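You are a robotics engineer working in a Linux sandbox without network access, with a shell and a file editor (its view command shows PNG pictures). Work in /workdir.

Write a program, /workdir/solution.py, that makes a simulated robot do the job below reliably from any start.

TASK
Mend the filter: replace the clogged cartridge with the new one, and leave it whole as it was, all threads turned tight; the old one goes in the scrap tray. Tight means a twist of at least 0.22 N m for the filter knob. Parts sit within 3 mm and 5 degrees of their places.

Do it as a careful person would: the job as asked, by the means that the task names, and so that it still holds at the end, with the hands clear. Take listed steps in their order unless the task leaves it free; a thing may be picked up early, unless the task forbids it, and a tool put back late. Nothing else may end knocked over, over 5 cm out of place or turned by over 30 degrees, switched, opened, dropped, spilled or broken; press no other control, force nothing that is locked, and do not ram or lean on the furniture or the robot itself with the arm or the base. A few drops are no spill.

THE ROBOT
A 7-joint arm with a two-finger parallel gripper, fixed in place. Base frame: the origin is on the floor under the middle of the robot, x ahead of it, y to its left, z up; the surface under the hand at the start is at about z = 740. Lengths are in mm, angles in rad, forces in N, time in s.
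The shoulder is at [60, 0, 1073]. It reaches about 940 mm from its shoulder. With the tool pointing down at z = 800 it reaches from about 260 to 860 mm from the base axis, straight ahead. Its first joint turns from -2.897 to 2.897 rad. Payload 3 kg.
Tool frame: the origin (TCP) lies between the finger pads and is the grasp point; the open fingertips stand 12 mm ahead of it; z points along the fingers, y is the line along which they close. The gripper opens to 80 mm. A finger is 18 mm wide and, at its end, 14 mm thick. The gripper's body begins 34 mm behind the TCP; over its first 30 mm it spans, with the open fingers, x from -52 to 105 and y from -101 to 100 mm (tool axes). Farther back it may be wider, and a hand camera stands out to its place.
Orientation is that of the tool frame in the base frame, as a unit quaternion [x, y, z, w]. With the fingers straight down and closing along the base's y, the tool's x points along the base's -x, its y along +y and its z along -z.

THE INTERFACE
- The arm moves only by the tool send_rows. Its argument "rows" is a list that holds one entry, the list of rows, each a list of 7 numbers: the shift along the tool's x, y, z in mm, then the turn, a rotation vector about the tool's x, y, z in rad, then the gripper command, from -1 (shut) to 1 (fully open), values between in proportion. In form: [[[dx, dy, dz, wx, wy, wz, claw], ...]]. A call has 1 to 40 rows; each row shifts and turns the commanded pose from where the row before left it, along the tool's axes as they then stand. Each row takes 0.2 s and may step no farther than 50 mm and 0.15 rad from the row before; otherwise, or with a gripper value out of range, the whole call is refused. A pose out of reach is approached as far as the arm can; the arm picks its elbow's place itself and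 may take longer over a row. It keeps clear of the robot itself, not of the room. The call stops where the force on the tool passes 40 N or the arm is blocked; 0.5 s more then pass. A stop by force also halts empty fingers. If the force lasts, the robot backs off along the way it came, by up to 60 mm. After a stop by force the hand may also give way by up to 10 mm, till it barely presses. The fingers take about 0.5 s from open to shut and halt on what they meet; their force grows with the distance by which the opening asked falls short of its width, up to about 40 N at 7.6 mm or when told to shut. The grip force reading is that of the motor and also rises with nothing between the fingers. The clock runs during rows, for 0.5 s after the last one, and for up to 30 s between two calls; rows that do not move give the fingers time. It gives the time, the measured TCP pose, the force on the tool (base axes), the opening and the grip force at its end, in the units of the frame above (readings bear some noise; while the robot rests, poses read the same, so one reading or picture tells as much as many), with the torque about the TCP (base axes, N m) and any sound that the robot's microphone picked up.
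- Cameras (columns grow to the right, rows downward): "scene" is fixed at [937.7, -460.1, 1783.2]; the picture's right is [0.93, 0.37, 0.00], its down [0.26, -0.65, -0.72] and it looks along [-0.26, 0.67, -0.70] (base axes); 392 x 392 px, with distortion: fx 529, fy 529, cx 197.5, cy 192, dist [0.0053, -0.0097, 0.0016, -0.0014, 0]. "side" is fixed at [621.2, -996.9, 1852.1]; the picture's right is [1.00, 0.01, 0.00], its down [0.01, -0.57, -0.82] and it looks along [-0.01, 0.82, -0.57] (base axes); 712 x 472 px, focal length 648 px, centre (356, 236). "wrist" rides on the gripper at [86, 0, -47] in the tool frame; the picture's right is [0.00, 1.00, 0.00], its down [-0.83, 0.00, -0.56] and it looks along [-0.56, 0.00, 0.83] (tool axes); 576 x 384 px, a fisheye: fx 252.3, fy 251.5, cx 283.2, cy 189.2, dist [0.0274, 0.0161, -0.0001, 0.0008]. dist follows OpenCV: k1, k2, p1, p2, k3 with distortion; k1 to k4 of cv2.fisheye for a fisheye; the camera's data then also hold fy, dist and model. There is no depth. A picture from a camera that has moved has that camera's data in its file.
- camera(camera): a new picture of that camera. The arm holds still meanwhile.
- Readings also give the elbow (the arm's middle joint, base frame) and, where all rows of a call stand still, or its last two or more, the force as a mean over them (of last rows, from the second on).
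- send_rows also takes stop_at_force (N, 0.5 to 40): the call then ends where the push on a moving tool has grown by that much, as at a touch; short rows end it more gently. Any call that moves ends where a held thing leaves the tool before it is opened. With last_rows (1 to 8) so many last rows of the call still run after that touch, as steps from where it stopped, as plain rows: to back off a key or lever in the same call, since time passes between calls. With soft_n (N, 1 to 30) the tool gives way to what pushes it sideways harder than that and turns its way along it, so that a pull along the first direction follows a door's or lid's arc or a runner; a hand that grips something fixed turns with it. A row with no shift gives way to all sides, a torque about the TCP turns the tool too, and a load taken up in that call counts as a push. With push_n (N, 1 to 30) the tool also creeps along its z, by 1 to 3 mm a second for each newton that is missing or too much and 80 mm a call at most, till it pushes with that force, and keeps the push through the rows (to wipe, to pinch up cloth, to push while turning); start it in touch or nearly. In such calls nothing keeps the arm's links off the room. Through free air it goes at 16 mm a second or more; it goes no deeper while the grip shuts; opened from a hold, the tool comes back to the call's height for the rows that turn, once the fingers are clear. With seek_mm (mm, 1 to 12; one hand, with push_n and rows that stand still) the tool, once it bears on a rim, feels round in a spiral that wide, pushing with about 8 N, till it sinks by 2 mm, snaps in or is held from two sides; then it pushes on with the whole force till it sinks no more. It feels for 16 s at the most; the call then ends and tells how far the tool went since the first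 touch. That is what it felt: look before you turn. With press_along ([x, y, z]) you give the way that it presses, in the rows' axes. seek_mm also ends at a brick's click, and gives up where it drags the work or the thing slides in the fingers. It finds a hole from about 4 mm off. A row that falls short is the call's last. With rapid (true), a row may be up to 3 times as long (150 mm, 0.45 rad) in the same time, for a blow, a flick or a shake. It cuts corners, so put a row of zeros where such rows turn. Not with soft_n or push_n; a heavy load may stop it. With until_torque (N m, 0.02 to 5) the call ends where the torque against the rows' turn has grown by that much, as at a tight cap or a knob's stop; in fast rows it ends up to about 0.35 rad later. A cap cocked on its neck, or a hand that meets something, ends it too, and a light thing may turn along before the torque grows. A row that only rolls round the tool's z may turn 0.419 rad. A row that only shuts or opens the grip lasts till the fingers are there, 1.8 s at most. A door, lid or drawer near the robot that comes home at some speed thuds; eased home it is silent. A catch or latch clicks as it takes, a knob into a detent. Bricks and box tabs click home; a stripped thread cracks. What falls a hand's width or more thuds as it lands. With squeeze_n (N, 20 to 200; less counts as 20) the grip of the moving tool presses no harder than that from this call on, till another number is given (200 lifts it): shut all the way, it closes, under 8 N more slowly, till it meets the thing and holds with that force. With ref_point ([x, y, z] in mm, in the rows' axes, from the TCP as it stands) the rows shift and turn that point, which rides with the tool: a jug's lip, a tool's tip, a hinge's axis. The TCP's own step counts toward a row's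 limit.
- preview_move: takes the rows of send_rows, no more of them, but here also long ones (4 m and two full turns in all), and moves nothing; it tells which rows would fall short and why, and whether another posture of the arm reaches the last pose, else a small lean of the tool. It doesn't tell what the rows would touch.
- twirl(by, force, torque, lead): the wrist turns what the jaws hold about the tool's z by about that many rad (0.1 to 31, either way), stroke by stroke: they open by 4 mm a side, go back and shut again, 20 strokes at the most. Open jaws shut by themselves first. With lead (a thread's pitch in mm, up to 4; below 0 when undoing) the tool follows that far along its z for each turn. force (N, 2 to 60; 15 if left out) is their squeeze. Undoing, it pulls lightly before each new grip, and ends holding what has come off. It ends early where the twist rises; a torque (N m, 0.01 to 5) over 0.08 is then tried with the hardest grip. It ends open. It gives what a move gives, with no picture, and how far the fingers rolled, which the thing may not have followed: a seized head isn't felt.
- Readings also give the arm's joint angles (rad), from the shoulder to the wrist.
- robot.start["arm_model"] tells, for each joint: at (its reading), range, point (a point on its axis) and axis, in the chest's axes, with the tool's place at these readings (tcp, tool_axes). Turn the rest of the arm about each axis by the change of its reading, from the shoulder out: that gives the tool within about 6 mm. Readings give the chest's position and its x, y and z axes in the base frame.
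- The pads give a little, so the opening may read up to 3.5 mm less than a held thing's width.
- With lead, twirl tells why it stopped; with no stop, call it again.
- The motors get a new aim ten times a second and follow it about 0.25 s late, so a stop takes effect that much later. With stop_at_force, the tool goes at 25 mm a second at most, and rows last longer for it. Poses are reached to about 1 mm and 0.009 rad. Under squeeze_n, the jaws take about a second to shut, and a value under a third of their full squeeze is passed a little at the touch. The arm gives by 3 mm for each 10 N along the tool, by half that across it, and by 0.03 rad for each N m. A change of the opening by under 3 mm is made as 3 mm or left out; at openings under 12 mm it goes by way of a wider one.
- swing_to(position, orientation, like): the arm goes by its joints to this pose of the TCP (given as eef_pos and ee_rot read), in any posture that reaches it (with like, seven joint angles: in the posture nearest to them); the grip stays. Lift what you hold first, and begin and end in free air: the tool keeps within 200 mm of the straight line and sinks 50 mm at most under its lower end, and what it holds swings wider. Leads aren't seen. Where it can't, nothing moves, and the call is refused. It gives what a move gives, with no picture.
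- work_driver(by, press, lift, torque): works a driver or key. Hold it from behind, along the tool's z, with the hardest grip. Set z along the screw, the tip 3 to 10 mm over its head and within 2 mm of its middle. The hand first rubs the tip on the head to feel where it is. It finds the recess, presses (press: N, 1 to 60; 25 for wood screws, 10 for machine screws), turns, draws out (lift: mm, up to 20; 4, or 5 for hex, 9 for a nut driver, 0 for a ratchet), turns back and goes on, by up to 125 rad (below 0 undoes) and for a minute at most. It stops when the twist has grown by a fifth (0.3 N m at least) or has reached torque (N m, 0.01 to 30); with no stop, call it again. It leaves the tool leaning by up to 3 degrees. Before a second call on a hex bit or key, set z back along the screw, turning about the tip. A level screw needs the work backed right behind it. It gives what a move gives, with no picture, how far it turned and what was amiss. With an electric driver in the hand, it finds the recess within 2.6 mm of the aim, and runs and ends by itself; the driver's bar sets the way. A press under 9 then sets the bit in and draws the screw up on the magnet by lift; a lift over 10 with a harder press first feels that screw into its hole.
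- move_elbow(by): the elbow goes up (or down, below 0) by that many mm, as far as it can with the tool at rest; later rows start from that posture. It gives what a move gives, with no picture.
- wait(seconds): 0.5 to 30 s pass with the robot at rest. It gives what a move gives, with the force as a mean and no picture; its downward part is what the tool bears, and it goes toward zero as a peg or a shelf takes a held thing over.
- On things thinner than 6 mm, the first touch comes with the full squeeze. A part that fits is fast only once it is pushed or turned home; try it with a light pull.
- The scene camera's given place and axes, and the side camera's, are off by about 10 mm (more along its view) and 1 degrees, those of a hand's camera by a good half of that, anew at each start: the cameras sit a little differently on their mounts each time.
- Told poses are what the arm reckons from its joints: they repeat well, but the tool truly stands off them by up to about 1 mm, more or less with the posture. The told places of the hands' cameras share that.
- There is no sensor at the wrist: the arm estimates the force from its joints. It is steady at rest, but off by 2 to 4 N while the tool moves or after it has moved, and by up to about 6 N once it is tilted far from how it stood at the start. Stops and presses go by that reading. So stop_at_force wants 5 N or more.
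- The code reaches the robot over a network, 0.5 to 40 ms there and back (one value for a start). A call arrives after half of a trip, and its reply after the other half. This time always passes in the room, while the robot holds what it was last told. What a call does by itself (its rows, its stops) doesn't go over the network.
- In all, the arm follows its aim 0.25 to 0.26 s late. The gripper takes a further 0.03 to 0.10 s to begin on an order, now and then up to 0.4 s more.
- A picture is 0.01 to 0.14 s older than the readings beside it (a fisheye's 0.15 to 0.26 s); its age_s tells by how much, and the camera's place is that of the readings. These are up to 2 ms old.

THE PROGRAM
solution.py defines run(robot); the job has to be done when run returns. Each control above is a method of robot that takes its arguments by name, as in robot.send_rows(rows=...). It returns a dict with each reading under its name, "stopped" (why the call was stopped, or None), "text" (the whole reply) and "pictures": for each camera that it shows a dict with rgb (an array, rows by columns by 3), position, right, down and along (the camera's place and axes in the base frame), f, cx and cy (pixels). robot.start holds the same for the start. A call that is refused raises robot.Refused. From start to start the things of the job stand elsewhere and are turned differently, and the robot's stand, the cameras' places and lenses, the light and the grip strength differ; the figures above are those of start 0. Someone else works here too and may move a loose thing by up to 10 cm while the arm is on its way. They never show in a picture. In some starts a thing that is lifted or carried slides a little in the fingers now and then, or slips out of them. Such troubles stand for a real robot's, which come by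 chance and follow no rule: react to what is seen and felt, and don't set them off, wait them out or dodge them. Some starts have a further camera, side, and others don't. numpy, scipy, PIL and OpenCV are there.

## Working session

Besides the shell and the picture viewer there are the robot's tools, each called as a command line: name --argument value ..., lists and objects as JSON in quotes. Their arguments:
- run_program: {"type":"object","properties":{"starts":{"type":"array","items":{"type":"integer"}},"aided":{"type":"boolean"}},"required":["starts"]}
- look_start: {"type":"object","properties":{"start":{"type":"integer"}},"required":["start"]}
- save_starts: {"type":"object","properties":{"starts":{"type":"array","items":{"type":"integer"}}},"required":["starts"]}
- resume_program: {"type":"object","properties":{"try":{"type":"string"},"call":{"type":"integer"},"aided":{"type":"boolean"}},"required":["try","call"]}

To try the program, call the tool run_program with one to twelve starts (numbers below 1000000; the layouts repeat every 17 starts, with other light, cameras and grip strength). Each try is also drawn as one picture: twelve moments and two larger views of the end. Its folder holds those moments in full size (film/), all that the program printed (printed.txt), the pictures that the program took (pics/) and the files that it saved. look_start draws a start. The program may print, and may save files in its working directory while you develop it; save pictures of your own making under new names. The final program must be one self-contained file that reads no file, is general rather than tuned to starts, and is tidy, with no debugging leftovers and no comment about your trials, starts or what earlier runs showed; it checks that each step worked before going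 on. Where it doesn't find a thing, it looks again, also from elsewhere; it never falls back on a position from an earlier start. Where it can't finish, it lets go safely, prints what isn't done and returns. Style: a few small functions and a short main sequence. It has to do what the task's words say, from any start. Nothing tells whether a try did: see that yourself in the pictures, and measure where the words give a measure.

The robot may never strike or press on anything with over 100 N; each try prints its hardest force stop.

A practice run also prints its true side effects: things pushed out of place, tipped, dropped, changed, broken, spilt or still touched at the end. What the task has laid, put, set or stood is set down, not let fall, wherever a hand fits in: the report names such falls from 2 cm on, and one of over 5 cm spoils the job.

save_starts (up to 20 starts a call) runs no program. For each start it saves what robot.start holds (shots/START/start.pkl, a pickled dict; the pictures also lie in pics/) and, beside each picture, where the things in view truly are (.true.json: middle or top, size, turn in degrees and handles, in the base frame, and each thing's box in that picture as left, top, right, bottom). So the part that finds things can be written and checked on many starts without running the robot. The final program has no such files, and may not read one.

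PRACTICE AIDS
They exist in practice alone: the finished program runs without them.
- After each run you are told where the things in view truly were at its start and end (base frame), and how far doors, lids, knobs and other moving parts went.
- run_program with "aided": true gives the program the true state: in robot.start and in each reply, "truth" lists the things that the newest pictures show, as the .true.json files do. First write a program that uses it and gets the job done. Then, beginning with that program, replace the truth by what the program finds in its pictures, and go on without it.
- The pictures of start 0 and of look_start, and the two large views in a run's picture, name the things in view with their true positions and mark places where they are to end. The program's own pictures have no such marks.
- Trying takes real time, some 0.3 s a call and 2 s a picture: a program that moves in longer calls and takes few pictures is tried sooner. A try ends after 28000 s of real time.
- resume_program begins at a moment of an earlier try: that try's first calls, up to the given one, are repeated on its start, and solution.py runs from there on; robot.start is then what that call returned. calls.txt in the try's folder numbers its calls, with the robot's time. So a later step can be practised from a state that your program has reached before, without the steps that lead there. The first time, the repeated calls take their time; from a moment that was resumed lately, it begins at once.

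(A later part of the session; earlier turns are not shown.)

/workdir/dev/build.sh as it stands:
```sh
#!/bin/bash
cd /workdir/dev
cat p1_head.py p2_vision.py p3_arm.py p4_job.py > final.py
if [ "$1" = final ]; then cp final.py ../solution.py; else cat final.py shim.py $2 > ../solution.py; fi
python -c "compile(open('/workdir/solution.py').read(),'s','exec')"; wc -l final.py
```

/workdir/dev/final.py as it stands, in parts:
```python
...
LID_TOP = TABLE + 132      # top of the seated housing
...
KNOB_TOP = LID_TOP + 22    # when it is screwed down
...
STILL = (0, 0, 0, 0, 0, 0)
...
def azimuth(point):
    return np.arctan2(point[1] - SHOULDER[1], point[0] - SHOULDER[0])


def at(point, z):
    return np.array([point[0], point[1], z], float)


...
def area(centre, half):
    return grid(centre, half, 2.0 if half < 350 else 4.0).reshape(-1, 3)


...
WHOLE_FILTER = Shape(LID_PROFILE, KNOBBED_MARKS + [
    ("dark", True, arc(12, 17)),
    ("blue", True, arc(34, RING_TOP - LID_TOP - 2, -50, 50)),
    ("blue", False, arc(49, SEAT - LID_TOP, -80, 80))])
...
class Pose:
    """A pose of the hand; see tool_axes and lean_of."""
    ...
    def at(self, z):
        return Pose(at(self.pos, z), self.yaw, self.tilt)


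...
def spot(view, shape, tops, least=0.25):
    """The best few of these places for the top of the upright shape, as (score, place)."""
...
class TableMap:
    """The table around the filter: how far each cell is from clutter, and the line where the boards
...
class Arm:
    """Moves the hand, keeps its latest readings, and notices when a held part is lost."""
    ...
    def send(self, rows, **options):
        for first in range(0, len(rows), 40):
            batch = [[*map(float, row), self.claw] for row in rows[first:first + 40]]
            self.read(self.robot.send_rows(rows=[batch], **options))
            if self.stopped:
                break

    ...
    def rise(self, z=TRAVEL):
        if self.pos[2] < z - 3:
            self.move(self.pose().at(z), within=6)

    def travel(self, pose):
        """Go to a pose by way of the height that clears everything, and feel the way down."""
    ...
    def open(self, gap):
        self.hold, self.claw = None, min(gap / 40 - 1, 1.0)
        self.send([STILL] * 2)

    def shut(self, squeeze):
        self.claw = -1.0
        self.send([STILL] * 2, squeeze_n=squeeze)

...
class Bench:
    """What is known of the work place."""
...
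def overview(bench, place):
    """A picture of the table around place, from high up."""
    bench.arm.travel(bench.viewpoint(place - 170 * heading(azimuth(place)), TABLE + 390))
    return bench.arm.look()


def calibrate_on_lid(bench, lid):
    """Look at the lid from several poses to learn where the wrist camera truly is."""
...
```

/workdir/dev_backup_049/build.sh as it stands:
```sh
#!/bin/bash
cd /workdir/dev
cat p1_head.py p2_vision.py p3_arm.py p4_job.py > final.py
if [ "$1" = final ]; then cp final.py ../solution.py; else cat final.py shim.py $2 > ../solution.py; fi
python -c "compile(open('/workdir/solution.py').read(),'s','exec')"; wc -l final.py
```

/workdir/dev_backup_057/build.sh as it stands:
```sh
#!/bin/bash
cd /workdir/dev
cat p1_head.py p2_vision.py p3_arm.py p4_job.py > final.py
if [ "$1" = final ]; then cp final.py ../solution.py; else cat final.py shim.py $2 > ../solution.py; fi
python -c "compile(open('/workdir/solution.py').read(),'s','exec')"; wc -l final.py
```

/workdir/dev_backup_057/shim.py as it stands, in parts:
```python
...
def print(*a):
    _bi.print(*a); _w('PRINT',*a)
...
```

run_program --starts '[160024,160025,160026,160027,160028,160029,160030,160031,160032,160033,160034,160035]'

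```text
start 160024: the program ran to its end; ended at 766 s after 214 calls; force stops 0; side effects: none; picture: runs/062_start160024/film.png
truly, at the start (base frame, mm): cartridge middle [902.0, 18.0, 789.0], turned -39.0 degrees; clear filter housing middle [774.0, 159.0, 818.0], turned -45.0 degrees; filter knob middle [774.0, 159.0, 883.0], turned -45.0 degrees; clogged cartridge middle [774.0, 159.0, 813.0], turned -45.0 degrees; scrap tray top [586.0, 430.0, 744.0], turned -77.0 degrees
truly, at the end (base frame, mm): cartridge middle [775.0, 159.0, 813.0], turned -39.0 degrees; clear filter housing middle [775.0, 159.0, 818.0], turned -44.0 degrees; filter knob middle [774.0, 159.0, 883.0], turned -75.0 degrees; clogged cartridge middle [589.0, 433.0, 793.0], turned -45.0 degrees; scrap tray top [586.0, 430.0, 744.0], turned -77.0 degrees; scrap tray middle [586.0, 430.0, 752.0], turned -77.0 degrees; syrup caddy leaflet middle [793.0, 545.0, 873.0], turned 135.0 degrees; syrup pump middle [820.0, 750.0, 819.0], turned 135.0 degrees; filter base middle [782.0, 154.0, 813.0], turned -46.0 degrees
Trying to put the housing on: the housing slipped out of the fingers
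The filter has its new cartridge and is closed tight; the old one is in the tray.

start 160025: the program ran to its end; ended at 714 s after 195 calls; force stops 1, the hardest at 40 N; side effects: none; picture: runs/062_start160025/film.png
truly, at the start (base frame, mm): cartridge middle [861.0, 262.0, 789.0], turned -105.0 degrees; clear filter housing middle [704.0, 300.0, 818.0], turned -45.0 degrees; filter knob middle [704.0, 300.0, 883.0], turned -45.0 degrees; clogged cartridge middle [704.0, 300.0, 813.0], turned -45.0 degrees; scrap tray top [478.0, 460.0, 744.0], turned -65.0 degrees
truly, at the end (base frame, mm): cartridge middle [705.0, 300.0, 813.0], turned -105.0 degrees; clear filter housing middle [704.0, 299.0, 818.0], turned -48.0 degrees; filter knob middle [704.0, 300.0, 883.0], turned -62.0 degrees; clogged cartridge middle [479.0, 468.0, 793.0], turned -46.0 degrees; scrap tray top [478.0, 460.0, 744.0], turned -65.0 degrees; scrap tray middle [478.0, 460.0, 752.0], turned -65.0 degrees; filter base middle [712.0, 295.0, 813.0], turned -45.0 degrees; syrup caddy leaflet middle [722.0, 687.0, 873.0], turned 135.0 degrees
Trying to take the knob off: the knob slipped out of the fingers
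The filter has its new cartridge and is closed tight; the old one is in the tray.

start 160026: the program ran to its end; ended at 732 s after 200 calls; force stops 0; side effects: none; picture: runs/062_start160026/film.png
truly, at the start (base frame, mm): cartridge middle [817.0, 85.0, 789.0], turned -148.0 degrees; clear filter housing middle [739.0, 265.0, 818.0], turned -45.0 degrees; filter knob middle [739.0, 265.0, 883.0], turned -45.0 degrees; clogged cartridge middle [739.0, 265.0, 813.0], turned -45.0 degrees; scrap tray top [491.0, 385.0, 744.0], turned -29.0 degrees; scrap tray middle [491.0, 385.0, 752.0], turned -29.0 degrees
truly, at the end (base frame, mm): cartridge middle [739.0, 266.0, 813.0], turned -150.0 degrees; clear filter housing middle [739.0, 266.0, 818.0], turned -47.0 degrees; filter knob middle [738.0, 266.0, 883.0], turned -54.0 degrees; clogged cartridge middle [489.0, 392.0, 793.0], turned -45.0 degrees; scrap tray top [491.0, 385.0, 744.0], turned -29.0 degrees; scrap tray middle [491.0, 385.0, 752.0], turned -29.0 degrees; filter base middle [746.0, 260.0, 813.0], turned -47.0 degrees; syrup caddy leaflet middle [758.0, 651.0, 873.0], turned 135.0 degrees
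The filter has its new cartridge and is closed tight; the old one is in the tray.

start 160027: the program ran to its end; ended at 766 s after 217 calls; force stops 0; side effects: none; picture: runs/062_start160027/film.png
truly, at the start (base frame, mm): cartridge middle [741.0, 55.0, 789.0], turned 23.0 degrees; clear filter housing middle [774.0, 230.0, 818.0], turned -45.0 degrees; filter knob middle [774.0, 230.0, 883.0], turned -45.0 degrees; clogged cartridge middle [774.0, 230.0, 813.0], turned -45.0 degrees; scrap tray top [596.0, 343.0, 744.0], turned -16.0 degrees
truly, at the end (base frame, mm): cartridge middle [775.0, 230.0, 813.0], turned 22.0 degrees; clear filter housing middle [774.0, 230.0, 818.0], turned -48.0 degrees; filter knob middle [774.0, 230.0, 883.0], turned -71.0 degrees; clogged cartridge middle [595.0, 349.0, 793.0], turned -45.0 degrees; scrap tray top [596.0, 343.0, 744.0], turned -16.0 degrees; scrap tray middle [596.0, 343.0, 752.0], turned -16.0 degrees; filter base middle [782.0, 225.0, 813.0], turned -45.0 degrees; syrup caddy leaflet middle [793.0, 616.0, 873.0], turned 135.0 degrees
Trying to put the housing on: the housing slipped out of the fingers
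The filter has its new cartridge and is closed tight; the old one is in the tray.

start 160028: the program ran to its end; ended at 710 s after 197 calls; force stops 0; side effects: none; picture: runs/062_start160028/film.png
truly, at the start (base frame, mm): cartridge middle [782.0, 172.0, 789.0], turned -85.0 degrees; clear filter housing middle [704.0, 300.0, 818.0], turned -45.0 degrees; filter knob middle [704.0, 300.0, 883.0], turned -45.0 degrees; clogged cartridge middle [704.0, 300.0, 813.0], turned -45.0 degrees; scrap tray top [555.0, 544.0, 744.0], turned -35.0 degrees
truly, at the end (base frame, mm): cartridge middle [702.0, 300.0, 813.0], turned -88.0 degrees; clear filter housing middle [701.0, 300.0, 818.0], turned -48.0 degrees; filter knob middle [702.0, 300.0, 883.0], turned -44.0 degrees; clogged cartridge middle [553.0, 551.0, 793.0], turned -45.0 degrees; scrap tray top [555.0, 544.0, 744.0], turned -35.0 degrees; scrap tray middle [555.0, 544.0, 752.0], turned -35.0 degrees; syrup caddy leaflet middle [722.0, 687.0, 873.0], turned 135.0 degrees; filter base middle [709.0, 294.0, 813.0], turned -48.0 degrees; syrup pump middle [750.0, 891.0, 819.0], turned 135.0 degrees
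The filter has its new cartridge and is closed tight; the old one is in the tray.

start 160029: the program ran to its end; ended at 740 s after 201 calls; force stops 0; side effects: none; picture: runs/062_start160029/film.png
truly, at the start (base frame, mm): cartridge middle [914.0, 79.0, 789.0], turned -120.0 degrees; clear filter housing middle [810.0, 194.0, 818.0], turned -45.0 degrees; filter knob middle [810.0, 194.0, 883.0], turned -45.0 degrees; clogged cartridge middle [810.0, 194.0, 813.0], turned -45.0 degrees; scrap tray top [653.0, 317.0, 744.0], turned -34.0 degrees; scrap tray middle [653.0, 317.0, 752.0], turned -34.0 degrees
truly, at the end (base frame, mm): cartridge middle [809.0, 194.0, 813.0], turned -120.0 degrees; clear filter housing middle [810.0, 195.0, 818.0], turned -45.0 degrees; filter knob middle [809.0, 195.0, 883.0], turned -50.0 degrees; clogged cartridge middle [656.0, 321.0, 793.0], turned -45.0 degrees; scrap tray top [653.0, 317.0, 744.0], turned -34.0 degrees; scrap tray middle [653.0, 317.0, 752.0], turned -34.0 degrees; filter base middle [817.0, 189.0, 813.0], turned -45.0 degrees; syrup caddy leaflet middle [828.0, 581.0, 873.0], turned 135.0 degrees; filter leaflet middle [1067.0, 338.0, 873.0], turned -45.0 degrees
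The filter has its new cartridge and is closed tight; the old one is in the tray.

start 160030: the program ran to its end; ended at 716 s after 187 calls; force stops 0; side effects: none; picture: runs/062_start160030/film.png
truly, at the start (base frame, mm): cartridge middle [491.0, 289.0, 789.0], turned -33.0 degrees; clear filter housing middle [633.0, 300.0, 818.0], turned -45.0 degrees; filter knob middle [633.0, 300.0, 883.0], turned -45.0 degrees; clogged cartridge middle [633.0, 300.0, 813.0], turned -45.0 degrees; scrap tray top [423.0, 449.0, 744.0], turned -65.0 degrees
truly, at the end (base frame, mm): cartridge middle [633.0, 300.0, 813.0], turned -35.0 degrees; clear filter housing middle [634.0, 301.0, 818.0], turned -46.0 degrees; filter knob middle [633.0, 301.0, 883.0], turned -30.0 degrees; clogged cartridge middle [426.0, 453.0, 793.0], turned -44.0 degrees; scrap tray top [423.0, 449.0, 744.0], turned -65.0 degrees; scrap tray middle [423.0, 449.0, 752.0], turned -65.0 degrees; filter base middle [641.0, 295.0, 813.0], turned -46.0 degrees; syrup caddy leaflet middle [652.0, 687.0, 873.0], turned 135.0 degrees
The filter has its new cartridge and is closed tight; the old one is in the tray.

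start 160031: the program ran to its end; ended at 735 s after 200 calls; force stops 0; side effects: none; picture: runs/062_start160031/film.png
truly, at the start (base frame, mm): cartridge middle [866.0, 98.0, 789.0], turned -3.0 degrees; clear filter housing middle [704.0, 230.0, 818.0], turned -45.0 degrees; filter knob middle [704.0, 230.0, 883.0], turned -45.0 degrees; clogged cartridge middle [704.0, 230.0, 813.0], turned -45.0 degrees; scrap tray top [579.0, 479.0, 744.0], turned -72.0 degrees; scrap tray middle [579.0, 479.0, 752.0], turned -72.0 degrees
truly, at the end (base frame, mm): cartridge middle [703.0, 229.0, 813.0], turned -3.0 degrees; clear filter housing middle [703.0, 229.0, 818.0], turned -45.0 degrees; filter knob middle [703.0, 229.0, 883.0], turned -40.0 degrees; clogged cartridge middle [578.0, 482.0, 793.0], turned -45.0 degrees; scrap tray top [579.0, 479.0, 744.0], turned -72.0 degrees; scrap tray middle [579.0, 479.0, 752.0], turned -72.0 degrees; syrup caddy leaflet middle [722.0, 616.0, 873.0], turned 135.0 degrees; filter base middle [711.0, 224.0, 813.0], turned -45.0 degrees; syrup pump middle [750.0, 820.0, 819.0], turned 135.0 degrees
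The filter has its new cartridge and is closed tight; the old one is in the tray.

start 160032: the program ran to its end; ended at 715 s after 183 calls; force stops 0; side effects: none; picture: runs/062_start160032/film.png
truly, at the start (base frame, mm): cartridge middle [663.0, 149.0, 789.0], turned 57.0 degrees; clear filter housing middle [633.0, 300.0, 818.0], turned -45.0 degrees; filter knob middle [633.0, 300.0, 883.0], turned -45.0 degrees; clogged cartridge middle [633.0, 300.0, 813.0], turned -45.0 degrees; scrap tray top [509.0, 506.0, 744.0], turned -38.0 degrees
truly, at the end (base frame, mm): cartridge middle [633.0, 300.0, 813.0], turned 56.0 degrees; clear filter housing middle [633.0, 300.0, 818.0], turned -46.0 degrees; filter knob middle [633.0, 301.0, 883.0], turned -24.0 degrees; clogged cartridge middle [508.0, 513.0, 793.0], turned -44.0 degrees; scrap tray top [509.0, 506.0, 744.0], turned -38.0 degrees; scrap tray middle [509.0, 506.0, 752.0], turned -38.0 degrees; syrup caddy leaflet middle [652.0, 687.0, 873.0], turned 135.0 degrees; filter base middle [641.0, 296.0, 813.0], turned -46.0 degrees; filter leaflet middle [890.0, 444.0, 873.0], turned -45.0 degrees; syrup pump middle [679.0, 891.0, 819.0], turned 135.0 degrees
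The filter has its new cartridge and is closed tight; the old one is in the tray.

start 160033: the program ran to its end; ended at 733 s after 196 calls; force stops 0; side effects: none; picture: runs/062_start160033/film.png
truly, at the start (base frame, mm): cartridge middle [654.0, 269.0, 789.0], turned -110.0 degrees; clear filter housing middle [527.0, 407.0, 818.0], turned -45.0 degrees; filter knob middle [527.0, 407.0, 883.0], turned -45.0 degrees; clogged cartridge middle [527.0, 407.0, 813.0], turned -45.0 degrees; scrap tray top [299.0, 520.0, 744.0], turned -31.0 degrees; torch canister middle [728.0, 191.0, 775.0], turned -45.0 degrees; torch basket middle [788.0, 124.0, 775.0], turned -45.0 degrees; bamboo stem middle [827.0, 49.0, 785.0], turned -45.0 degrees
truly, at the end (base frame, mm): cartridge middle [527.0, 406.0, 813.0], turned -111.0 degrees; clear filter housing middle [527.0, 407.0, 818.0], turned -47.0 degrees; filter knob middle [527.0, 406.0, 883.0], turned -24.0 degrees; clogged cartridge middle [300.0, 523.0, 793.0], turned -21.0 degrees; scrap tray top [299.0, 520.0, 744.0], turned -31.0 degrees; scrap tray middle [299.0, 520.0, 752.0], turned -31.0 degrees; filter base middle [534.0, 401.0, 813.0], turned -46.0 degrees; syrup caddy leaflet middle [545.0, 793.0, 873.0], turned 135.0 degrees
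The filter has its new cartridge and is closed tight; the old one is in the tray.

start 160034: the program ran to its end; ended at 731 s after 199 calls; force stops 0; side effects: none; picture: runs/062_start160034/film.png
truly, at the start (base frame, mm): cartridge middle [745.0, 26.0, 789.0], turned 167.0 degrees; clear filter housing middle [739.0, 265.0, 818.0], turned -45.0 degrees; filter knob middle [739.0, 265.0, 883.0], turned -45.0 degrees; clogged cartridge middle [739.0, 265.0, 813.0], turned -45.0 degrees; scrap tray top [500.0, 340.0, 744.0], turned -38.0 degrees; scrap tray middle [500.0, 340.0, 752.0], turned -38.0 degrees
truly, at the end (base frame, mm): cartridge middle [738.0, 263.0, 813.0], turned 164.0 degrees; clear filter housing middle [738.0, 263.0, 818.0], turned -49.0 degrees; filter knob middle [738.0, 263.0, 883.0], turned -54.0 degrees; clogged cartridge middle [503.0, 344.0, 793.0], turned -45.0 degrees; scrap tray top [500.0, 340.0, 744.0], turned -38.0 degrees; scrap tray middle [500.0, 340.0, 752.0], turned -38.0 degrees; filter base middle [745.0, 258.0, 813.0], turned -49.0 degrees; syrup caddy leaflet middle [758.0, 651.0, 873.0], turned 135.0 degrees
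The filter has its new cartridge and is closed tight; the old one is in the tray.

start 160035: the program ran to its end; ended at 728 s after 203 calls; force stops 0; side effects: none; picture: runs/062_start160035/film.png
truly, at the start (base frame, mm): cartridge middle [550.0, 683.0, 789.0], turned -31.0 degrees; clear filter housing middle [385.0, 610.0, 818.0], turned 0.0 degrees; filter knob middle [385.0, 610.0, 883.0], turned 0.0 degrees; clogged cartridge middle [385.0, 610.0, 813.0], turned 0.0 degrees; scrap tray top [99.0, 563.0, 744.0], turned -23.0 degrees
truly, at the end (base frame, mm): cartridge middle [384.0, 609.0, 813.0], turned -33.0 degrees; clear filter housing middle [385.0, 609.0, 818.0], turned -9.0 degrees; filter knob middle [385.0, 609.0, 883.0], turned -3.0 degrees; clogged cartridge middle [101.0, 566.0, 793.0], turned 0.0 degrees; scrap tray top [99.0, 563.0, 744.0], turned -23.0 degrees; scrap tray middle [99.0, 563.0, 752.0], turned -23.0 degrees; filter base middle [394.0, 610.0, 813.0], turned -2.0 degrees; syrup caddy leaflet middle [125.0, 896.0, 873.0], turned -180.0 degrees
The filter has its new cartridge and is closed tight; the old one is in the tray.
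```

View /workdir/runs/062_start160025/film.png

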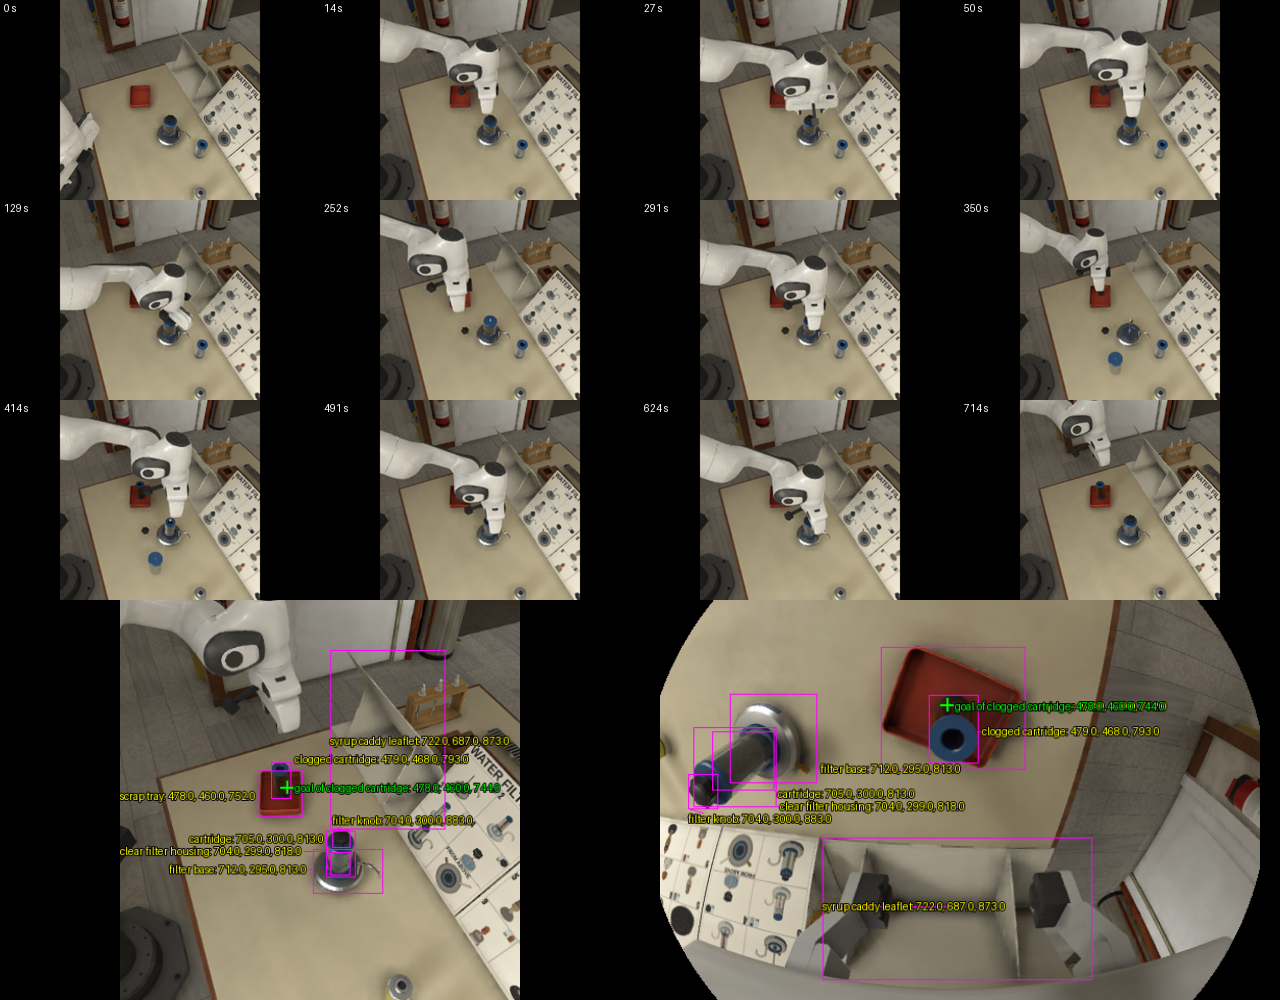

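```bash
cp /workdir/solution.py /workdir/final_062.py; cd /workdir/dev; sed -n '30,58p' /workdir/runs/062_start160025/calls.txt | tr '\n' ';'; echo; ls x_*; grep -il "undo\|loosen" x_* /workdir/runs/0*/solution.py 2>/dev/null | head -3; grep -l "UNDO\|undo" /workdir/runs/0*/log.txt | head
```

```text
30 53.2 s send_rows;31 56.4 s send_rows;32 57.7 s send_rows;33 57.7 s camera;34 59.1 s send_rows;35 62.0 s send_rows;36 129.2 s twirl;37 203.3 s twirl;38 233.4 s twirl;39 234.3 s send_rows;40 235.6 s send_rows;41 240.6 s send_rows;42 241.7 s send_rows;43 244.1 s send_rows;44 252.2 s send_rows;45 252.2 s camera;46 254.2 s send_rows;47 257.9 s send_rows;48 259.3 s send_rows;49 259.3 s camera;50 261.1 s send_rows;51 262.8 s send_rows;52 264.3 s send_rows;53 272.6 s send_rows;54 273.9 s send_rows;55 278.9 s send_rows;56 280.1 s send_rows;57 282.8 s send_rows;58 284.7 s send_rows;
x_drop.py
x_drop2.py
x_env.py
x_ik.py
x_knob.py
x_near.py
x_tw.py
/workdir/runs/014_start18/solution.py
/workdir/runs/014_start19/solution.py
/workdir/runs/014_start20/solution.py
```

```bash
cd /workdir/dev; cat > x_undo.py <<'E'

# test fixture: measures the twist needed to undo the knob of a finished try
def run(robot):
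    bench=Bench(Arm(robot)); arm=bench.arm
    view=overview(bench,arm.pos); found=spot(view,WHOLE_FILTER,area(at(arm.pos,LID_TOP),420))
    lid=found[0][1]; view=overview(bench,lid); lid=spot(view,WHOLE_FILTER,area(lid,100))[0][1]
    bench.table=TableMap(view,lid); calibrate_on_lid(bench,lid)
    pose=Pose(at(bench.axis,KNOB_TOP-6),azimuth(bench.axis)); arm.open(59); arm.travel(pose)
    arm.shut(200); arm.send([(0,0,2,0,0,0)]*5+[STILL]*3); t=[arm.twist]
    for k in range(16):
        arm.send([(0,0,0,0,0,-0.02)]+[STILL]*3); t.append(arm.twist)
    arm.send([(0,0,-5,0,0,0)]*2); arm.open(59); free=[]
    for k in range(6):
        arm.send([(0,0,0,0,0,-0.02)]+[STILL]*3); free.append(arm.twist)
    print('held',t,'free',free,'peak over free %.2f'%(np.mean(free)-np.convolve(t,np.ones(3)/3,'valid').min()))
    arm.rise()
E
cat final.py x_undo.py > ../solution.py
```

```text
(no output)
```

resume_program --try "062_start160025" --call 195

```text
start 160025: the program ran to its end; ended at 800 s after 53 calls; force stops 1, the hardest at 40 N; side effects: none; picture: runs/063_start160025/film.png
truly, at the start (base frame, mm): cartridge middle [861.0, 262.0, 789.0], turned -105.0 degrees; clear filter housing middle [704.0, 300.0, 818.0], turned -45.0 degrees; filter knob middle [704.0, 300.0, 883.0], turned -45.0 degrees; clogged cartridge middle [704.0, 300.0, 813.0], turned -45.0 degrees; scrap tray top [478.0, 460.0, 744.0], turned -65.0 degrees
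truly, at the end (base frame, mm): cartridge middle [705.0, 300.0, 813.0], turned -105.0 degrees; clear filter housing middle [704.0, 299.0, 818.0], turned -47.0 degrees; filter knob middle [704.0, 300.0, 883.0], turned -48.0 degrees; clogged cartridge middle [479.0, 468.0, 793.0], turned -46.0 degrees; scrap tray top [478.0, 460.0, 744.0], turned -65.0 degrees; filter base middle [712.0, 295.0, 813.0], turned -45.0 degrees; filter leaflet middle [961.0, 444.0, 873.0], turned -45.0 degrees; torch canister middle [905.0, 85.0, 775.0], turned -45.0 degrees; scrap tray middle [478.0, 460.0, 752.0], turned -65.0 degrees; syrup caddy leaflet middle [722.0, 687.0, 873.0], turned 135.0 degrees
held [0.07, -0.07, -0.23, -0.37, -0.04, -0.14, -0.16, -0.12, -0.05, 0.07, -0.11, -0.02, 0.08, -0.18, -0.07, 0.0, 0.03] free [0.21, 0.37, 0.0, 0.16, 0.32, 0.19] peak over free 0.43
```

resume_program --try "062_start160032" --call 183

```text
start 160032: the program ran to its end; ended at 803 s after 53 calls; force stops 0; side effects: none; picture: runs/064_start160032/film.png
truly, at the start (base frame, mm): cartridge middle [663.0, 149.0, 789.0], turned 57.0 degrees; clear filter housing middle [633.0, 300.0, 818.0], turned -45.0 degrees; filter knob middle [633.0, 300.0, 883.0], turned -45.0 degrees; clogged cartridge middle [633.0, 300.0, 813.0], turned -45.0 degrees; scrap tray top [509.0, 506.0, 744.0], turned -38.0 degrees
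truly, at the end (base frame, mm): cartridge middle [633.0, 300.0, 813.0], turned 56.0 degrees; clear filter housing middle [633.0, 300.0, 818.0], turned -45.0 degrees; filter knob middle [633.0, 301.0, 883.0], turned -12.0 degrees; clogged cartridge middle [508.0, 513.0, 793.0], turned -44.0 degrees; scrap tray top [509.0, 506.0, 744.0], turned -38.0 degrees; filter base middle [641.0, 296.0, 813.0], turned -45.0 degrees; filter leaflet middle [890.0, 444.0, 873.0], turned -45.0 degrees; scrap tray middle [509.0, 506.0, 752.0], turned -38.0 degrees; torch canister middle [834.0, 85.0, 775.0], turned -45.0 degrees; syrup caddy leaflet middle [652.0, 687.0, 873.0], turned 135.0 degrees
held [-0.05, -0.3, -0.29, -0.43, -0.4, -0.23, -0.34, -0.28, -0.2, -0.22, -0.3, -0.15, -0.33, -0.22, -0.3, -0.37, -0.2] free [-0.12, -0.02, 0.07, -0.08, -0.15, -0.14] peak over free 0.30
```

resume_program --try "062_start160030" --call 187

```text
start 160030: the program ran to its end; ended at 802 s after 53 calls; force stops 0; side effects: none; picture: runs/065_start160030/film.png
truly, at the start (base frame, mm): cartridge middle [491.0, 289.0, 789.0], turned -33.0 degrees; clear filter housing middle [633.0, 300.0, 818.0], turned -45.0 degrees; filter knob middle [633.0, 300.0, 883.0], turned -45.0 degrees; clogged cartridge middle [633.0, 300.0, 813.0], turned -45.0 degrees; scrap tray top [423.0, 449.0, 744.0], turned -65.0 degrees
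truly, at the end (base frame, mm): cartridge middle [633.0, 300.0, 813.0], turned -35.0 degrees; clear filter housing middle [634.0, 301.0, 818.0], turned -46.0 degrees; filter knob middle [633.0, 301.0, 883.0], turned -18.0 degrees; clogged cartridge middle [426.0, 453.0, 793.0], turned -44.0 degrees; scrap tray top [423.0, 449.0, 744.0], turned -65.0 degrees; filter base middle [641.0, 295.0, 813.0], turned -45.0 degrees; filter leaflet middle [890.0, 444.0, 873.0], turned -45.0 degrees; scrap tray middle [423.0, 449.0, 752.0], turned -65.0 degrees; torch canister middle [834.0, 85.0, 775.0], turned -45.0 degrees; syrup caddy leaflet middle [652.0, 687.0, 873.0], turned 135.0 degrees
held [0.1, -0.04, 0.07, -0.01, -0.18, -0.25, -0.32, -0.34, -0.3, -0.25, -0.37, -0.3, -0.23, -0.35, -0.29, -0.14, -0.09] free [0.05, 0.05, 0.04, 0.05, 0.02, 0.01] peak over free 0.36
```

```bash
cd /workdir/dev && ./build.sh final && md5sum ../solution.py /workdir/final_062.py
```

```text
1447 final.py
67f70a31f5a14dc3fbddeb5f4450f396  ../solution.py
67f70a31f5a14dc3fbddeb5f4450f396  /workdir/final_062.py
```

run_program --starts '[170015,170016,170017,170018,170019,170021,170023,170025,170027,170029,170032,170036]'

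```text
start 170015: the program ran to its end; ended at 732 s after 203 calls; force stops 0; side effects: none; picture: runs/066_start170015/film.png
truly, at the start (base frame, mm): cartridge middle [870.0, 131.0, 789.0], turned 92.0 degrees; clear filter housing middle [774.0, 230.0, 818.0], turned -45.0 degrees; filter knob middle [774.0, 230.0, 883.0], turned -45.0 degrees; clogged cartridge middle [774.0, 230.0, 813.0], turned -45.0 degrees; scrap tray top [556.0, 360.0, 744.0], turned -51.0 degrees; scrap tray middle [556.0, 360.0, 752.0], turned -51.0 degrees; filter base middle [782.0, 224.0, 813.0], turned -45.0 degrees
truly, at the end (base frame, mm): cartridge middle [772.0, 230.0, 813.0], turned 87.0 degrees; clear filter housing middle [772.0, 230.0, 818.0], turned -50.0 degrees; filter knob middle [771.0, 230.0, 883.0], turned -78.0 degrees; clogged cartridge middle [561.0, 365.0, 793.0], turned -45.0 degrees; scrap tray top [556.0, 360.0, 744.0], turned -51.0 degrees; scrap tray middle [556.0, 360.0, 752.0], turned -51.0 degrees; filter base middle [778.0, 224.0, 813.0], turned -50.0 degrees; syrup caddy leaflet middle [793.0, 616.0, 873.0], turned 135.0 degrees
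Trying to take the knob off: the knob slipped out of the fingers
The filter has its new cartridge and is closed tight; the old one is in the tray.

start 170016: the program ran to its end; ended at 749 s after 205 calls; force stops 0; side effects: none; picture: runs/066_start170016/film.png
truly, at the start (base frame, mm): cartridge middle [807.0, 124.0, 789.0], turned 22.0 degrees; clear filter housing middle [739.0, 265.0, 818.0], turned -45.0 degrees; filter knob middle [739.0, 265.0, 883.0], turned -45.0 degrees; clogged cartridge middle [739.0, 265.0, 813.0], turned -45.0 degrees; scrap tray top [496.0, 425.0, 744.0], turned -19.0 degrees
truly, at the end (base frame, mm): cartridge middle [739.0, 265.0, 813.0], turned 18.0 degrees; clear filter housing middle [738.0, 265.0, 818.0], turned -48.0 degrees; filter knob middle [739.0, 264.0, 883.0], turned -72.0 degrees; clogged cartridge middle [494.0, 433.0, 793.0], turned -45.0 degrees; scrap tray top [496.0, 425.0, 744.0], turned -19.0 degrees; scrap tray middle [496.0, 425.0, 752.0], turned -19.0 degrees; syrup caddy leaflet middle [758.0, 651.0, 873.0], turned 135.0 degrees; filter base middle [746.0, 259.0, 813.0], turned -45.0 degrees
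Trying to take the housing off: the housing slipped out of the fingers
Trying to fit the new cartridge: the new cartridge slipped out of the fingers
The filter has its new cartridge and is closed tight; the old one is in the tray.

start 170017: the program ran to its end; ended at 723 s after 195 calls; force stops 0; side effects: none; picture: runs/066_start170017/film.png
truly, at the start (base frame, mm): cartridge middle [816.0, 221.0, 789.0], turned -83.0 degrees; clear filter housing middle [704.0, 300.0, 818.0], turned -45.0 degrees; filter knob middle [704.0, 300.0, 883.0], turned -45.0 degrees; clogged cartridge middle [704.0, 300.0, 813.0], turned -45.0 degrees; scrap tray top [509.0, 391.0, 744.0], turned -55.0 degrees
truly, at the end (base frame, mm): cartridge middle [703.0, 301.0, 813.0], turned -105.0 degrees; clear filter housing middle [704.0, 300.0, 818.0], turned -46.0 degrees; filter knob middle [703.0, 300.0, 883.0], turned -34.0 degrees; clogged cartridge middle [506.0, 394.0, 793.0], turned -46.0 degrees; scrap tray top [509.0, 391.0, 744.0], turned -55.0 degrees; scrap tray middle [509.0, 391.0, 752.0], turned -55.0 degrees; filter base middle [711.0, 295.0, 813.0], turned -45.0 degrees; syrup caddy leaflet middle [722.0, 687.0, 873.0], turned 135.0 degrees
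The filter has its new cartridge and is closed tight; the old one is in the tray.

start 170018: the program ran to its end; ended at 741 s after 201 calls; force stops 0; side effects: none; picture: runs/066_start170018/film.png
truly, at the start (base frame, mm): cartridge middle [588.0, 543.0, 789.0], turned 37.0 degrees; clear filter housing middle [385.0, 548.0, 818.0], turned -45.0 degrees; filter knob middle [385.0, 548.0, 883.0], turned -45.0 degrees; clogged cartridge middle [385.0, 548.0, 813.0], turned -45.0 degrees; scrap tray top [144.0, 606.0, 744.0], turned -21.0 degrees; scrap tray middle [144.0, 606.0, 752.0], turned -21.0 degrees
truly, at the end (base frame, mm): cartridge middle [383.0, 548.0, 813.0], turned 26.0 degrees; clear filter housing middle [383.0, 548.0, 818.0], turned -71.0 degrees; filter knob middle [384.0, 547.0, 883.0], turned 97.0 degrees; clogged cartridge middle [141.0, 610.0, 793.0], turned -45.0 degrees; scrap tray top [144.0, 606.0, 744.0], turned -21.0 degrees; scrap tray middle [144.0, 606.0, 752.0], turned -21.0 degrees; filter base middle [391.0, 542.0, 813.0], turned -49.0 degrees
The filter has its new cartridge and is closed tight; the old one is in the tray.

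start 170019: the program ran to its end; ended at 819 s after 243 calls; force stops 0; side effects: none; picture: runs/066_start170019/film.png
truly, at the start (base frame, mm): cartridge middle [648.0, -582.0, 789.0], turned 177.0 degrees; clear filter housing middle [610.0, -435.0, 818.0], turned -90.0 degrees; filter knob middle [610.0, -435.0, 883.0], turned -90.0 degrees; clogged cartridge middle [610.0, -435.0, 813.0], turned -90.0 degrees; scrap tray top [508.0, -151.0, 744.0], turned -74.0 degrees; scrap tray middle [508.0, -151.0, 752.0], turned -74.0 degrees; filter base middle [612.0, -444.0, 813.0], turned -90.0 degrees
truly, at the end (base frame, mm): cartridge middle [611.0, -434.0, 813.0], turned 174.0 degrees; clear filter housing middle [611.0, -434.0, 818.0], turned -103.0 degrees; filter knob middle [610.0, -434.0, 883.0], turned -102.0 degrees; clogged cartridge middle [512.0, -141.0, 793.0], turned -90.0 degrees; scrap tray top [508.0, -151.0, 744.0], turned -74.0 degrees; scrap tray middle [508.0, -151.0, 752.0], turned -74.0 degrees; filter base middle [611.0, -443.0, 813.0], turned -93.0 degrees; syrup caddy leaflet middle [896.0, -175.0, 873.0], turned 90.0 degrees
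Trying to put the housing on: the housing slipped out of the fingers
Trying to put the housing on: the housing slipped out of the fingers
Trying to put the housing on: the housing slipped out of the fingers
The filter has its new cartridge and is closed tight; the old one is in the tray.

start 170021: the program ran to its end; ended at 730 s after 200 calls; force stops 0; side effects: none; picture: runs/066_start170021/film.png
truly, at the start (base frame, mm): cartridge middle [861.0, 263.0, 789.0], turned -105.0 degrees; clear filter housing middle [704.0, 301.0, 818.0], turned -45.0 degrees; filter knob middle [704.0, 301.0, 883.0], turned -45.0 degrees; clogged cartridge middle [704.0, 301.0, 813.0], turned -45.0 degrees; scrap tray top [478.0, 460.0, 744.0], turned -65.0 degrees; scrap tray middle [478.0, 460.0, 752.0], turned -65.0 degrees
truly, at the end (base frame, mm): cartridge middle [702.0, 300.0, 813.0], turned -108.0 degrees; clear filter housing middle [702.0, 301.0, 818.0], turned -47.0 degrees; filter knob middle [701.0, 301.0, 883.0], turned -63.0 degrees; clogged cartridge middle [481.0, 463.0, 793.0], turned -45.0 degrees; scrap tray top [478.0, 460.0, 744.0], turned -65.0 degrees; scrap tray middle [478.0, 460.0, 752.0], turned -65.0 degrees; filter base middle [709.0, 295.0, 813.0], turned -47.0 degrees; syrup caddy leaflet middle [722.0, 687.0, 873.0], turned 135.0 degrees
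Trying to take the knob off: the knob slipped out of the fingers
The filter has its new cartridge and is closed tight; the old one is in the tray.

start 170023: the program ran to its end; ended at 768 s after 215 calls; force stops 0; side effects: none; picture: runs/066_start170023/film.png
truly, at the start (base frame, mm): cartridge middle [741.0, 55.0, 789.0], turned 23.0 degrees; clear filter housing middle [774.0, 230.0, 818.0], turned -45.0 degrees; filter knob middle [774.0, 230.0, 883.0], turned -45.0 degrees; clogged cartridge middle [774.0, 230.0, 813.0], turned -45.0 degrees; scrap tray top [596.0, 343.0, 744.0], turned -16.0 degrees
truly, at the end (base frame, mm): cartridge middle [775.0, 231.0, 813.0], turned 22.0 degrees; clear filter housing middle [776.0, 230.0, 818.0], turned -48.0 degrees; filter knob middle [775.0, 230.0, 883.0], turned -75.0 degrees; clogged cartridge middle [594.0, 349.0, 793.0], turned -45.0 degrees; scrap tray top [596.0, 343.0, 744.0], turned -16.0 degrees; scrap tray middle [596.0, 343.0, 752.0], turned -16.0 degrees; filter base middle [783.0, 225.0, 813.0], turned -47.0 degrees; syrup caddy leaflet middle [793.0, 616.0, 873.0], turned 135.0 degrees
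Trying to put the housing on: the housing slipped out of the fingers
The filter has its new cartridge and is closed tight; the old one is in the tray.

start 170025: the program ran to its end; ended at 733 s after 200 calls; force stops 0; side effects: none; picture: runs/066_start170025/film.png
truly, at the start (base frame, mm): cartridge middle [914.0, 79.0, 789.0], turned -120.0 degrees; clear filter housing middle [810.0, 194.0, 818.0], turned -45.0 degrees; filter knob middle [810.0, 194.0, 883.0], turned -45.0 degrees; clogged cartridge middle [810.0, 194.0, 813.0], turned -45.0 degrees; scrap tray top [653.0, 317.0, 744.0], turned -34.0 degrees
truly, at the end (base frame, mm): cartridge middle [807.0, 194.0, 813.0], turned -121.0 degrees; clear filter housing middle [807.0, 194.0, 818.0], turned -47.0 degrees; filter knob middle [807.0, 194.0, 883.0], turned -50.0 degrees; clogged cartridge middle [658.0, 321.0, 793.0], turned -45.0 degrees; scrap tray top [653.0, 317.0, 744.0], turned -34.0 degrees; scrap tray middle [653.0, 317.0, 752.0], turned -34.0 degrees; filter base middle [814.0, 188.0, 813.0], turned -47.0 degrees; syrup caddy leaflet middle [828.0, 581.0, 873.0], turned 135.0 degrees; filter leaflet middle [1067.0, 338.0, 873.0], turned -45.0 degrees
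The filter has its new cartridge and is closed tight; the old one is in the tray.

start 170027: the program ran to its end; ended at 738 s after 198 calls; force stops 0; side effects: none; picture: runs/066_start170027/film.png
truly, at the start (base frame, mm): cartridge middle [866.0, 98.0, 789.0], turned -3.0 degrees; clear filter housing middle [704.0, 230.0, 818.0], turned -45.0 degrees; filter knob middle [704.0, 230.0, 883.0], turned -45.0 degrees; clogged cartridge middle [704.0, 230.0, 813.0], turned -45.0 degrees; scrap tray top [579.0, 478.0, 744.0], turned -72.0 degrees; filter base middle [711.0, 225.0, 813.0], turned -45.0 degrees
truly, at the end (base frame, mm): cartridge middle [703.0, 230.0, 813.0], turned -5.0 degrees; clear filter housing middle [704.0, 229.0, 818.0], turned -50.0 degrees; filter knob middle [703.0, 229.0, 883.0], turned -93.0 degrees; clogged cartridge middle [575.0, 485.0, 793.0], turned -45.0 degrees; scrap tray top [579.0, 478.0, 744.0], turned -72.0 degrees; scrap tray middle [579.0, 478.0, 752.0], turned -72.0 degrees; syrup caddy leaflet middle [722.0, 616.0, 873.0], turned 135.0 degrees; filter base middle [711.0, 224.0, 813.0], turned -46.0 degrees; syrup pump middle [750.0, 820.0, 819.0], turned 135.0 degrees
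The filter has its new cartridge and is closed tight; the old one is in the tray.

start 170029: the program ran to its end; ended at 761 s after 210 calls; force stops 0; side effects: none; picture: runs/066_start170029/film.png
truly, at the start (base frame, mm): cartridge middle [654.0, 268.0, 789.0], turned -110.0 degrees; clear filter housing middle [527.0, 406.0, 818.0], turned -45.0 degrees; filter knob middle [527.0, 406.0, 883.0], turned -45.0 degrees; clogged cartridge middle [527.0, 406.0, 813.0], turned -45.0 degrees; scrap tray top [299.0, 520.0, 744.0], turned -31.0 degrees; scrap tray middle [299.0, 520.0, 752.0], turned -31.0 degrees; filter base middle [535.0, 401.0, 813.0], turned -45.0 degrees
truly, at the end (base frame, mm): cartridge middle [528.0, 405.0, 813.0], turned -112.0 degrees; clear filter housing middle [527.0, 405.0, 818.0], turned -55.0 degrees; filter knob middle [527.0, 405.0, 883.0], turned -54.0 degrees; clogged cartridge middle [301.0, 525.0, 793.0], turned -45.0 degrees; scrap tray top [299.0, 520.0, 744.0], turned -31.0 degrees; scrap tray middle [299.0, 520.0, 752.0], turned -31.0 degrees; filter base middle [535.0, 400.0, 813.0], turned -46.0 degrees; syrup caddy leaflet middle [546.0, 793.0, 873.0], turned 135.0 degrees
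Trying to screw the knob on: the knob slipped out of the fingers
The filter has its new cartridge and is closed tight; the old one is in the tray.

start 170032: the program ran to its end; ended at 720 s after 191 calls; force stops 0; side effects: none; picture: runs/066_start170032/film.png
truly, at the start (base frame, mm): cartridge middle [870.0, 131.0, 789.0], turned 92.0 degrees; clear filter housing middle [774.0, 230.0, 818.0], turned -45.0 degrees; filter knob middle [774.0, 230.0, 883.0], turned -45.0 degrees; clogged cartridge middle [774.0, 230.0, 813.0], turned -45.0 degrees; scrap tray top [556.0, 360.0, 744.0], turned -51.0 degrees; scrap tray middle [556.0, 360.0, 752.0], turned -51.0 degrees; filter base middle [782.0, 224.0, 813.0], turned -45.0 degrees
truly, at the end (base frame, mm): cartridge middle [772.0, 230.0, 813.0], turned 90.0 degrees; clear filter housing middle [773.0, 230.0, 818.0], turned -47.0 degrees; filter knob middle [773.0, 229.0, 883.0], turned -47.0 degrees; clogged cartridge middle [557.0, 367.0, 793.0], turned -46.0 degrees; scrap tray top [556.0, 360.0, 744.0], turned -51.0 degrees; scrap tray middle [556.0, 360.0, 752.0], turned -51.0 degrees; filter base middle [781.0, 224.0, 813.0], turned -47.0 degrees; syrup caddy leaflet middle [793.0, 616.0, 873.0], turned 135.0 degrees
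The filter has its new cartridge and is closed tight; the old one is in the tray.

start 170036: the program ran to its end; ended at 746 s after 209 calls; force stops 0; side effects: none; picture: runs/066_start170036/film.png
truly, at the start (base frame, mm): cartridge middle [648.0, -582.0, 789.0], turned 177.0 degrees; clear filter housing middle [610.0, -435.0, 818.0], turned -90.0 degrees; filter knob middle [610.0, -435.0, 883.0], turned -90.0 degrees; clogged cartridge middle [610.0, -435.0, 813.0], turned -90.0 degrees; scrap tray top [508.0, -151.0, 744.0], turned -74.0 degrees
truly, at the end (base frame, mm): cartridge middle [612.0, -434.0, 813.0], turned 174.0 degrees; clear filter housing middle [612.0, -435.0, 818.0], turned -92.0 degrees; filter knob middle [611.0, -434.0, 883.0], turned -87.0 degrees; clogged cartridge middle [513.0, -148.0, 793.0], turned -89.0 degrees; scrap tray top [508.0, -151.0, 744.0], turned -74.0 degrees; scrap tray middle [508.0, -151.0, 752.0], turned -74.0 degrees; filter base middle [612.0, -444.0, 813.0], turned -92.0 degrees; syrup caddy leaflet middle [896.0, -175.0, 873.0], turned 90.0 degrees
The filter has its new cartridge and is closed tight; the old one is in the tray.
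```

View /workdir/runs/066_start170019/film.png

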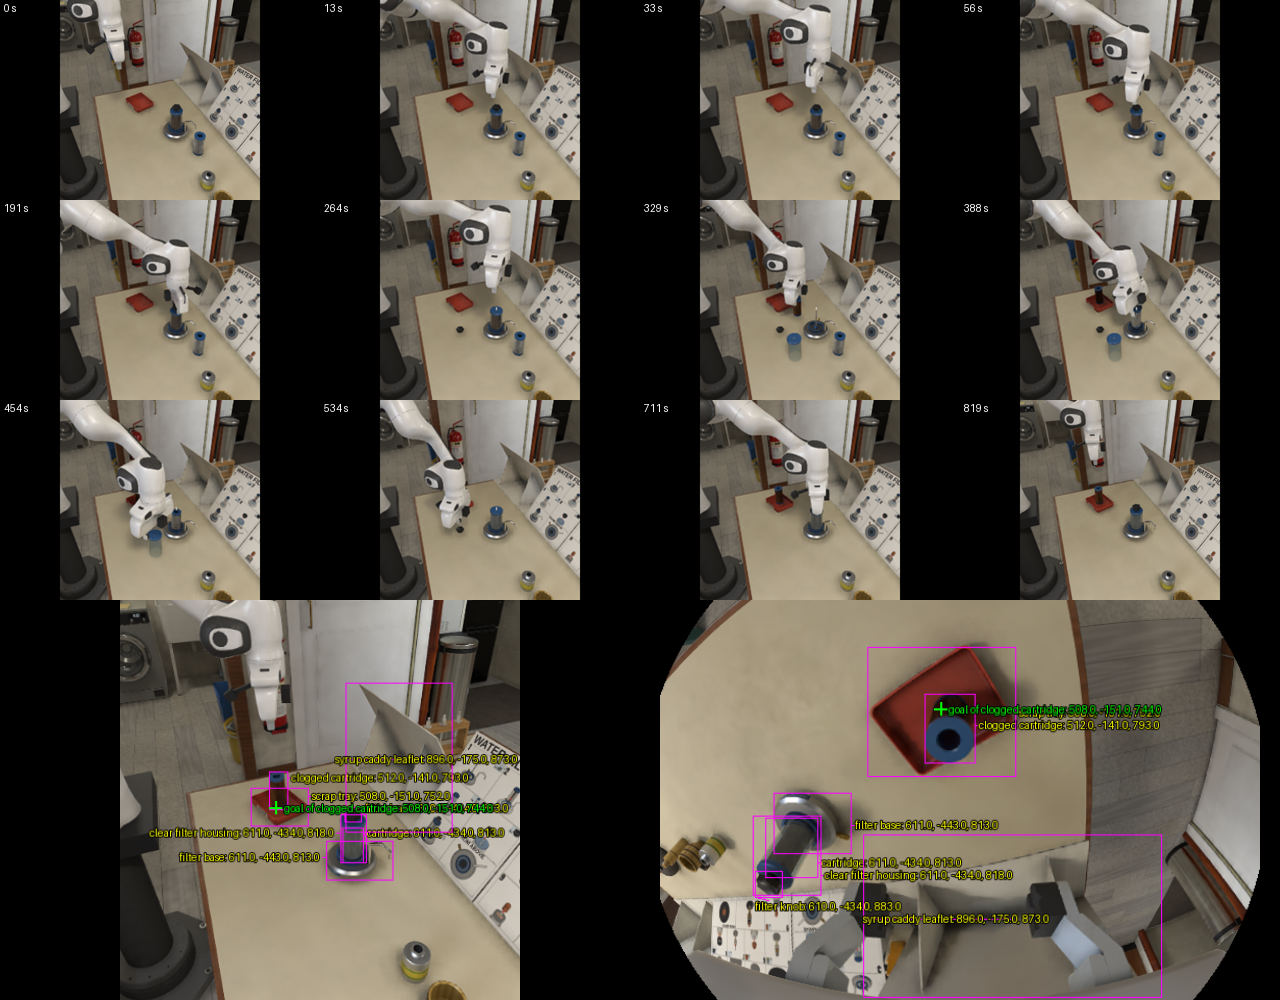

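```bash
cd /workdir; md5sum solution.py runs/066_start170019/solution.py runs/062_start160024/solution.py; grep -c slipped runs/06[26]_*/printed.txt | awk -F: '{n+=$2; t+=($2>0); a++} END {print a" tries, "t" with slips, "n" slips"}'; grep -L "closed tight" runs/06[26]_*/printed.txt | wc -l; grep -n -i "shim\|fixture\|pickle\|truth\|debug" solution.py | wc -l
```

```text
67f70a31f5a14dc3fbddeb5f4450f396  solution.py
67f70a31f5a14dc3fbddeb5f4450f396  runs/066_start170019/solution.py
67f70a31f5a14dc3fbddeb5f4450f396  runs/062_start160024/solution.py
24 tries, 9 with slips, 12 slips
0
0
```

```bash
cd /workdir && md5sum solution.py final_062.py && python3 -m py_compile solution.py && echo compiled && grep -nE "open\(|pickle|truth|imwrite|np\.save|np\.load" solution.py
```

```text
67f70a31f5a14dc3fbddeb5f4450f396  solution.py
67f70a31f5a14dc3fbddeb5f4450f396  final_062.py
compiled
694:    def open(self, gap):
965:    bench.arm.open(80)
1115:    arm.open(part.opening)
1174:    arm.open(part.width + PLAY)
1240:            arm.open(part.opening)
1349:        arm.open(bench.knob.opening)
1409:        arm.open(arm.gap + PLAY)
```

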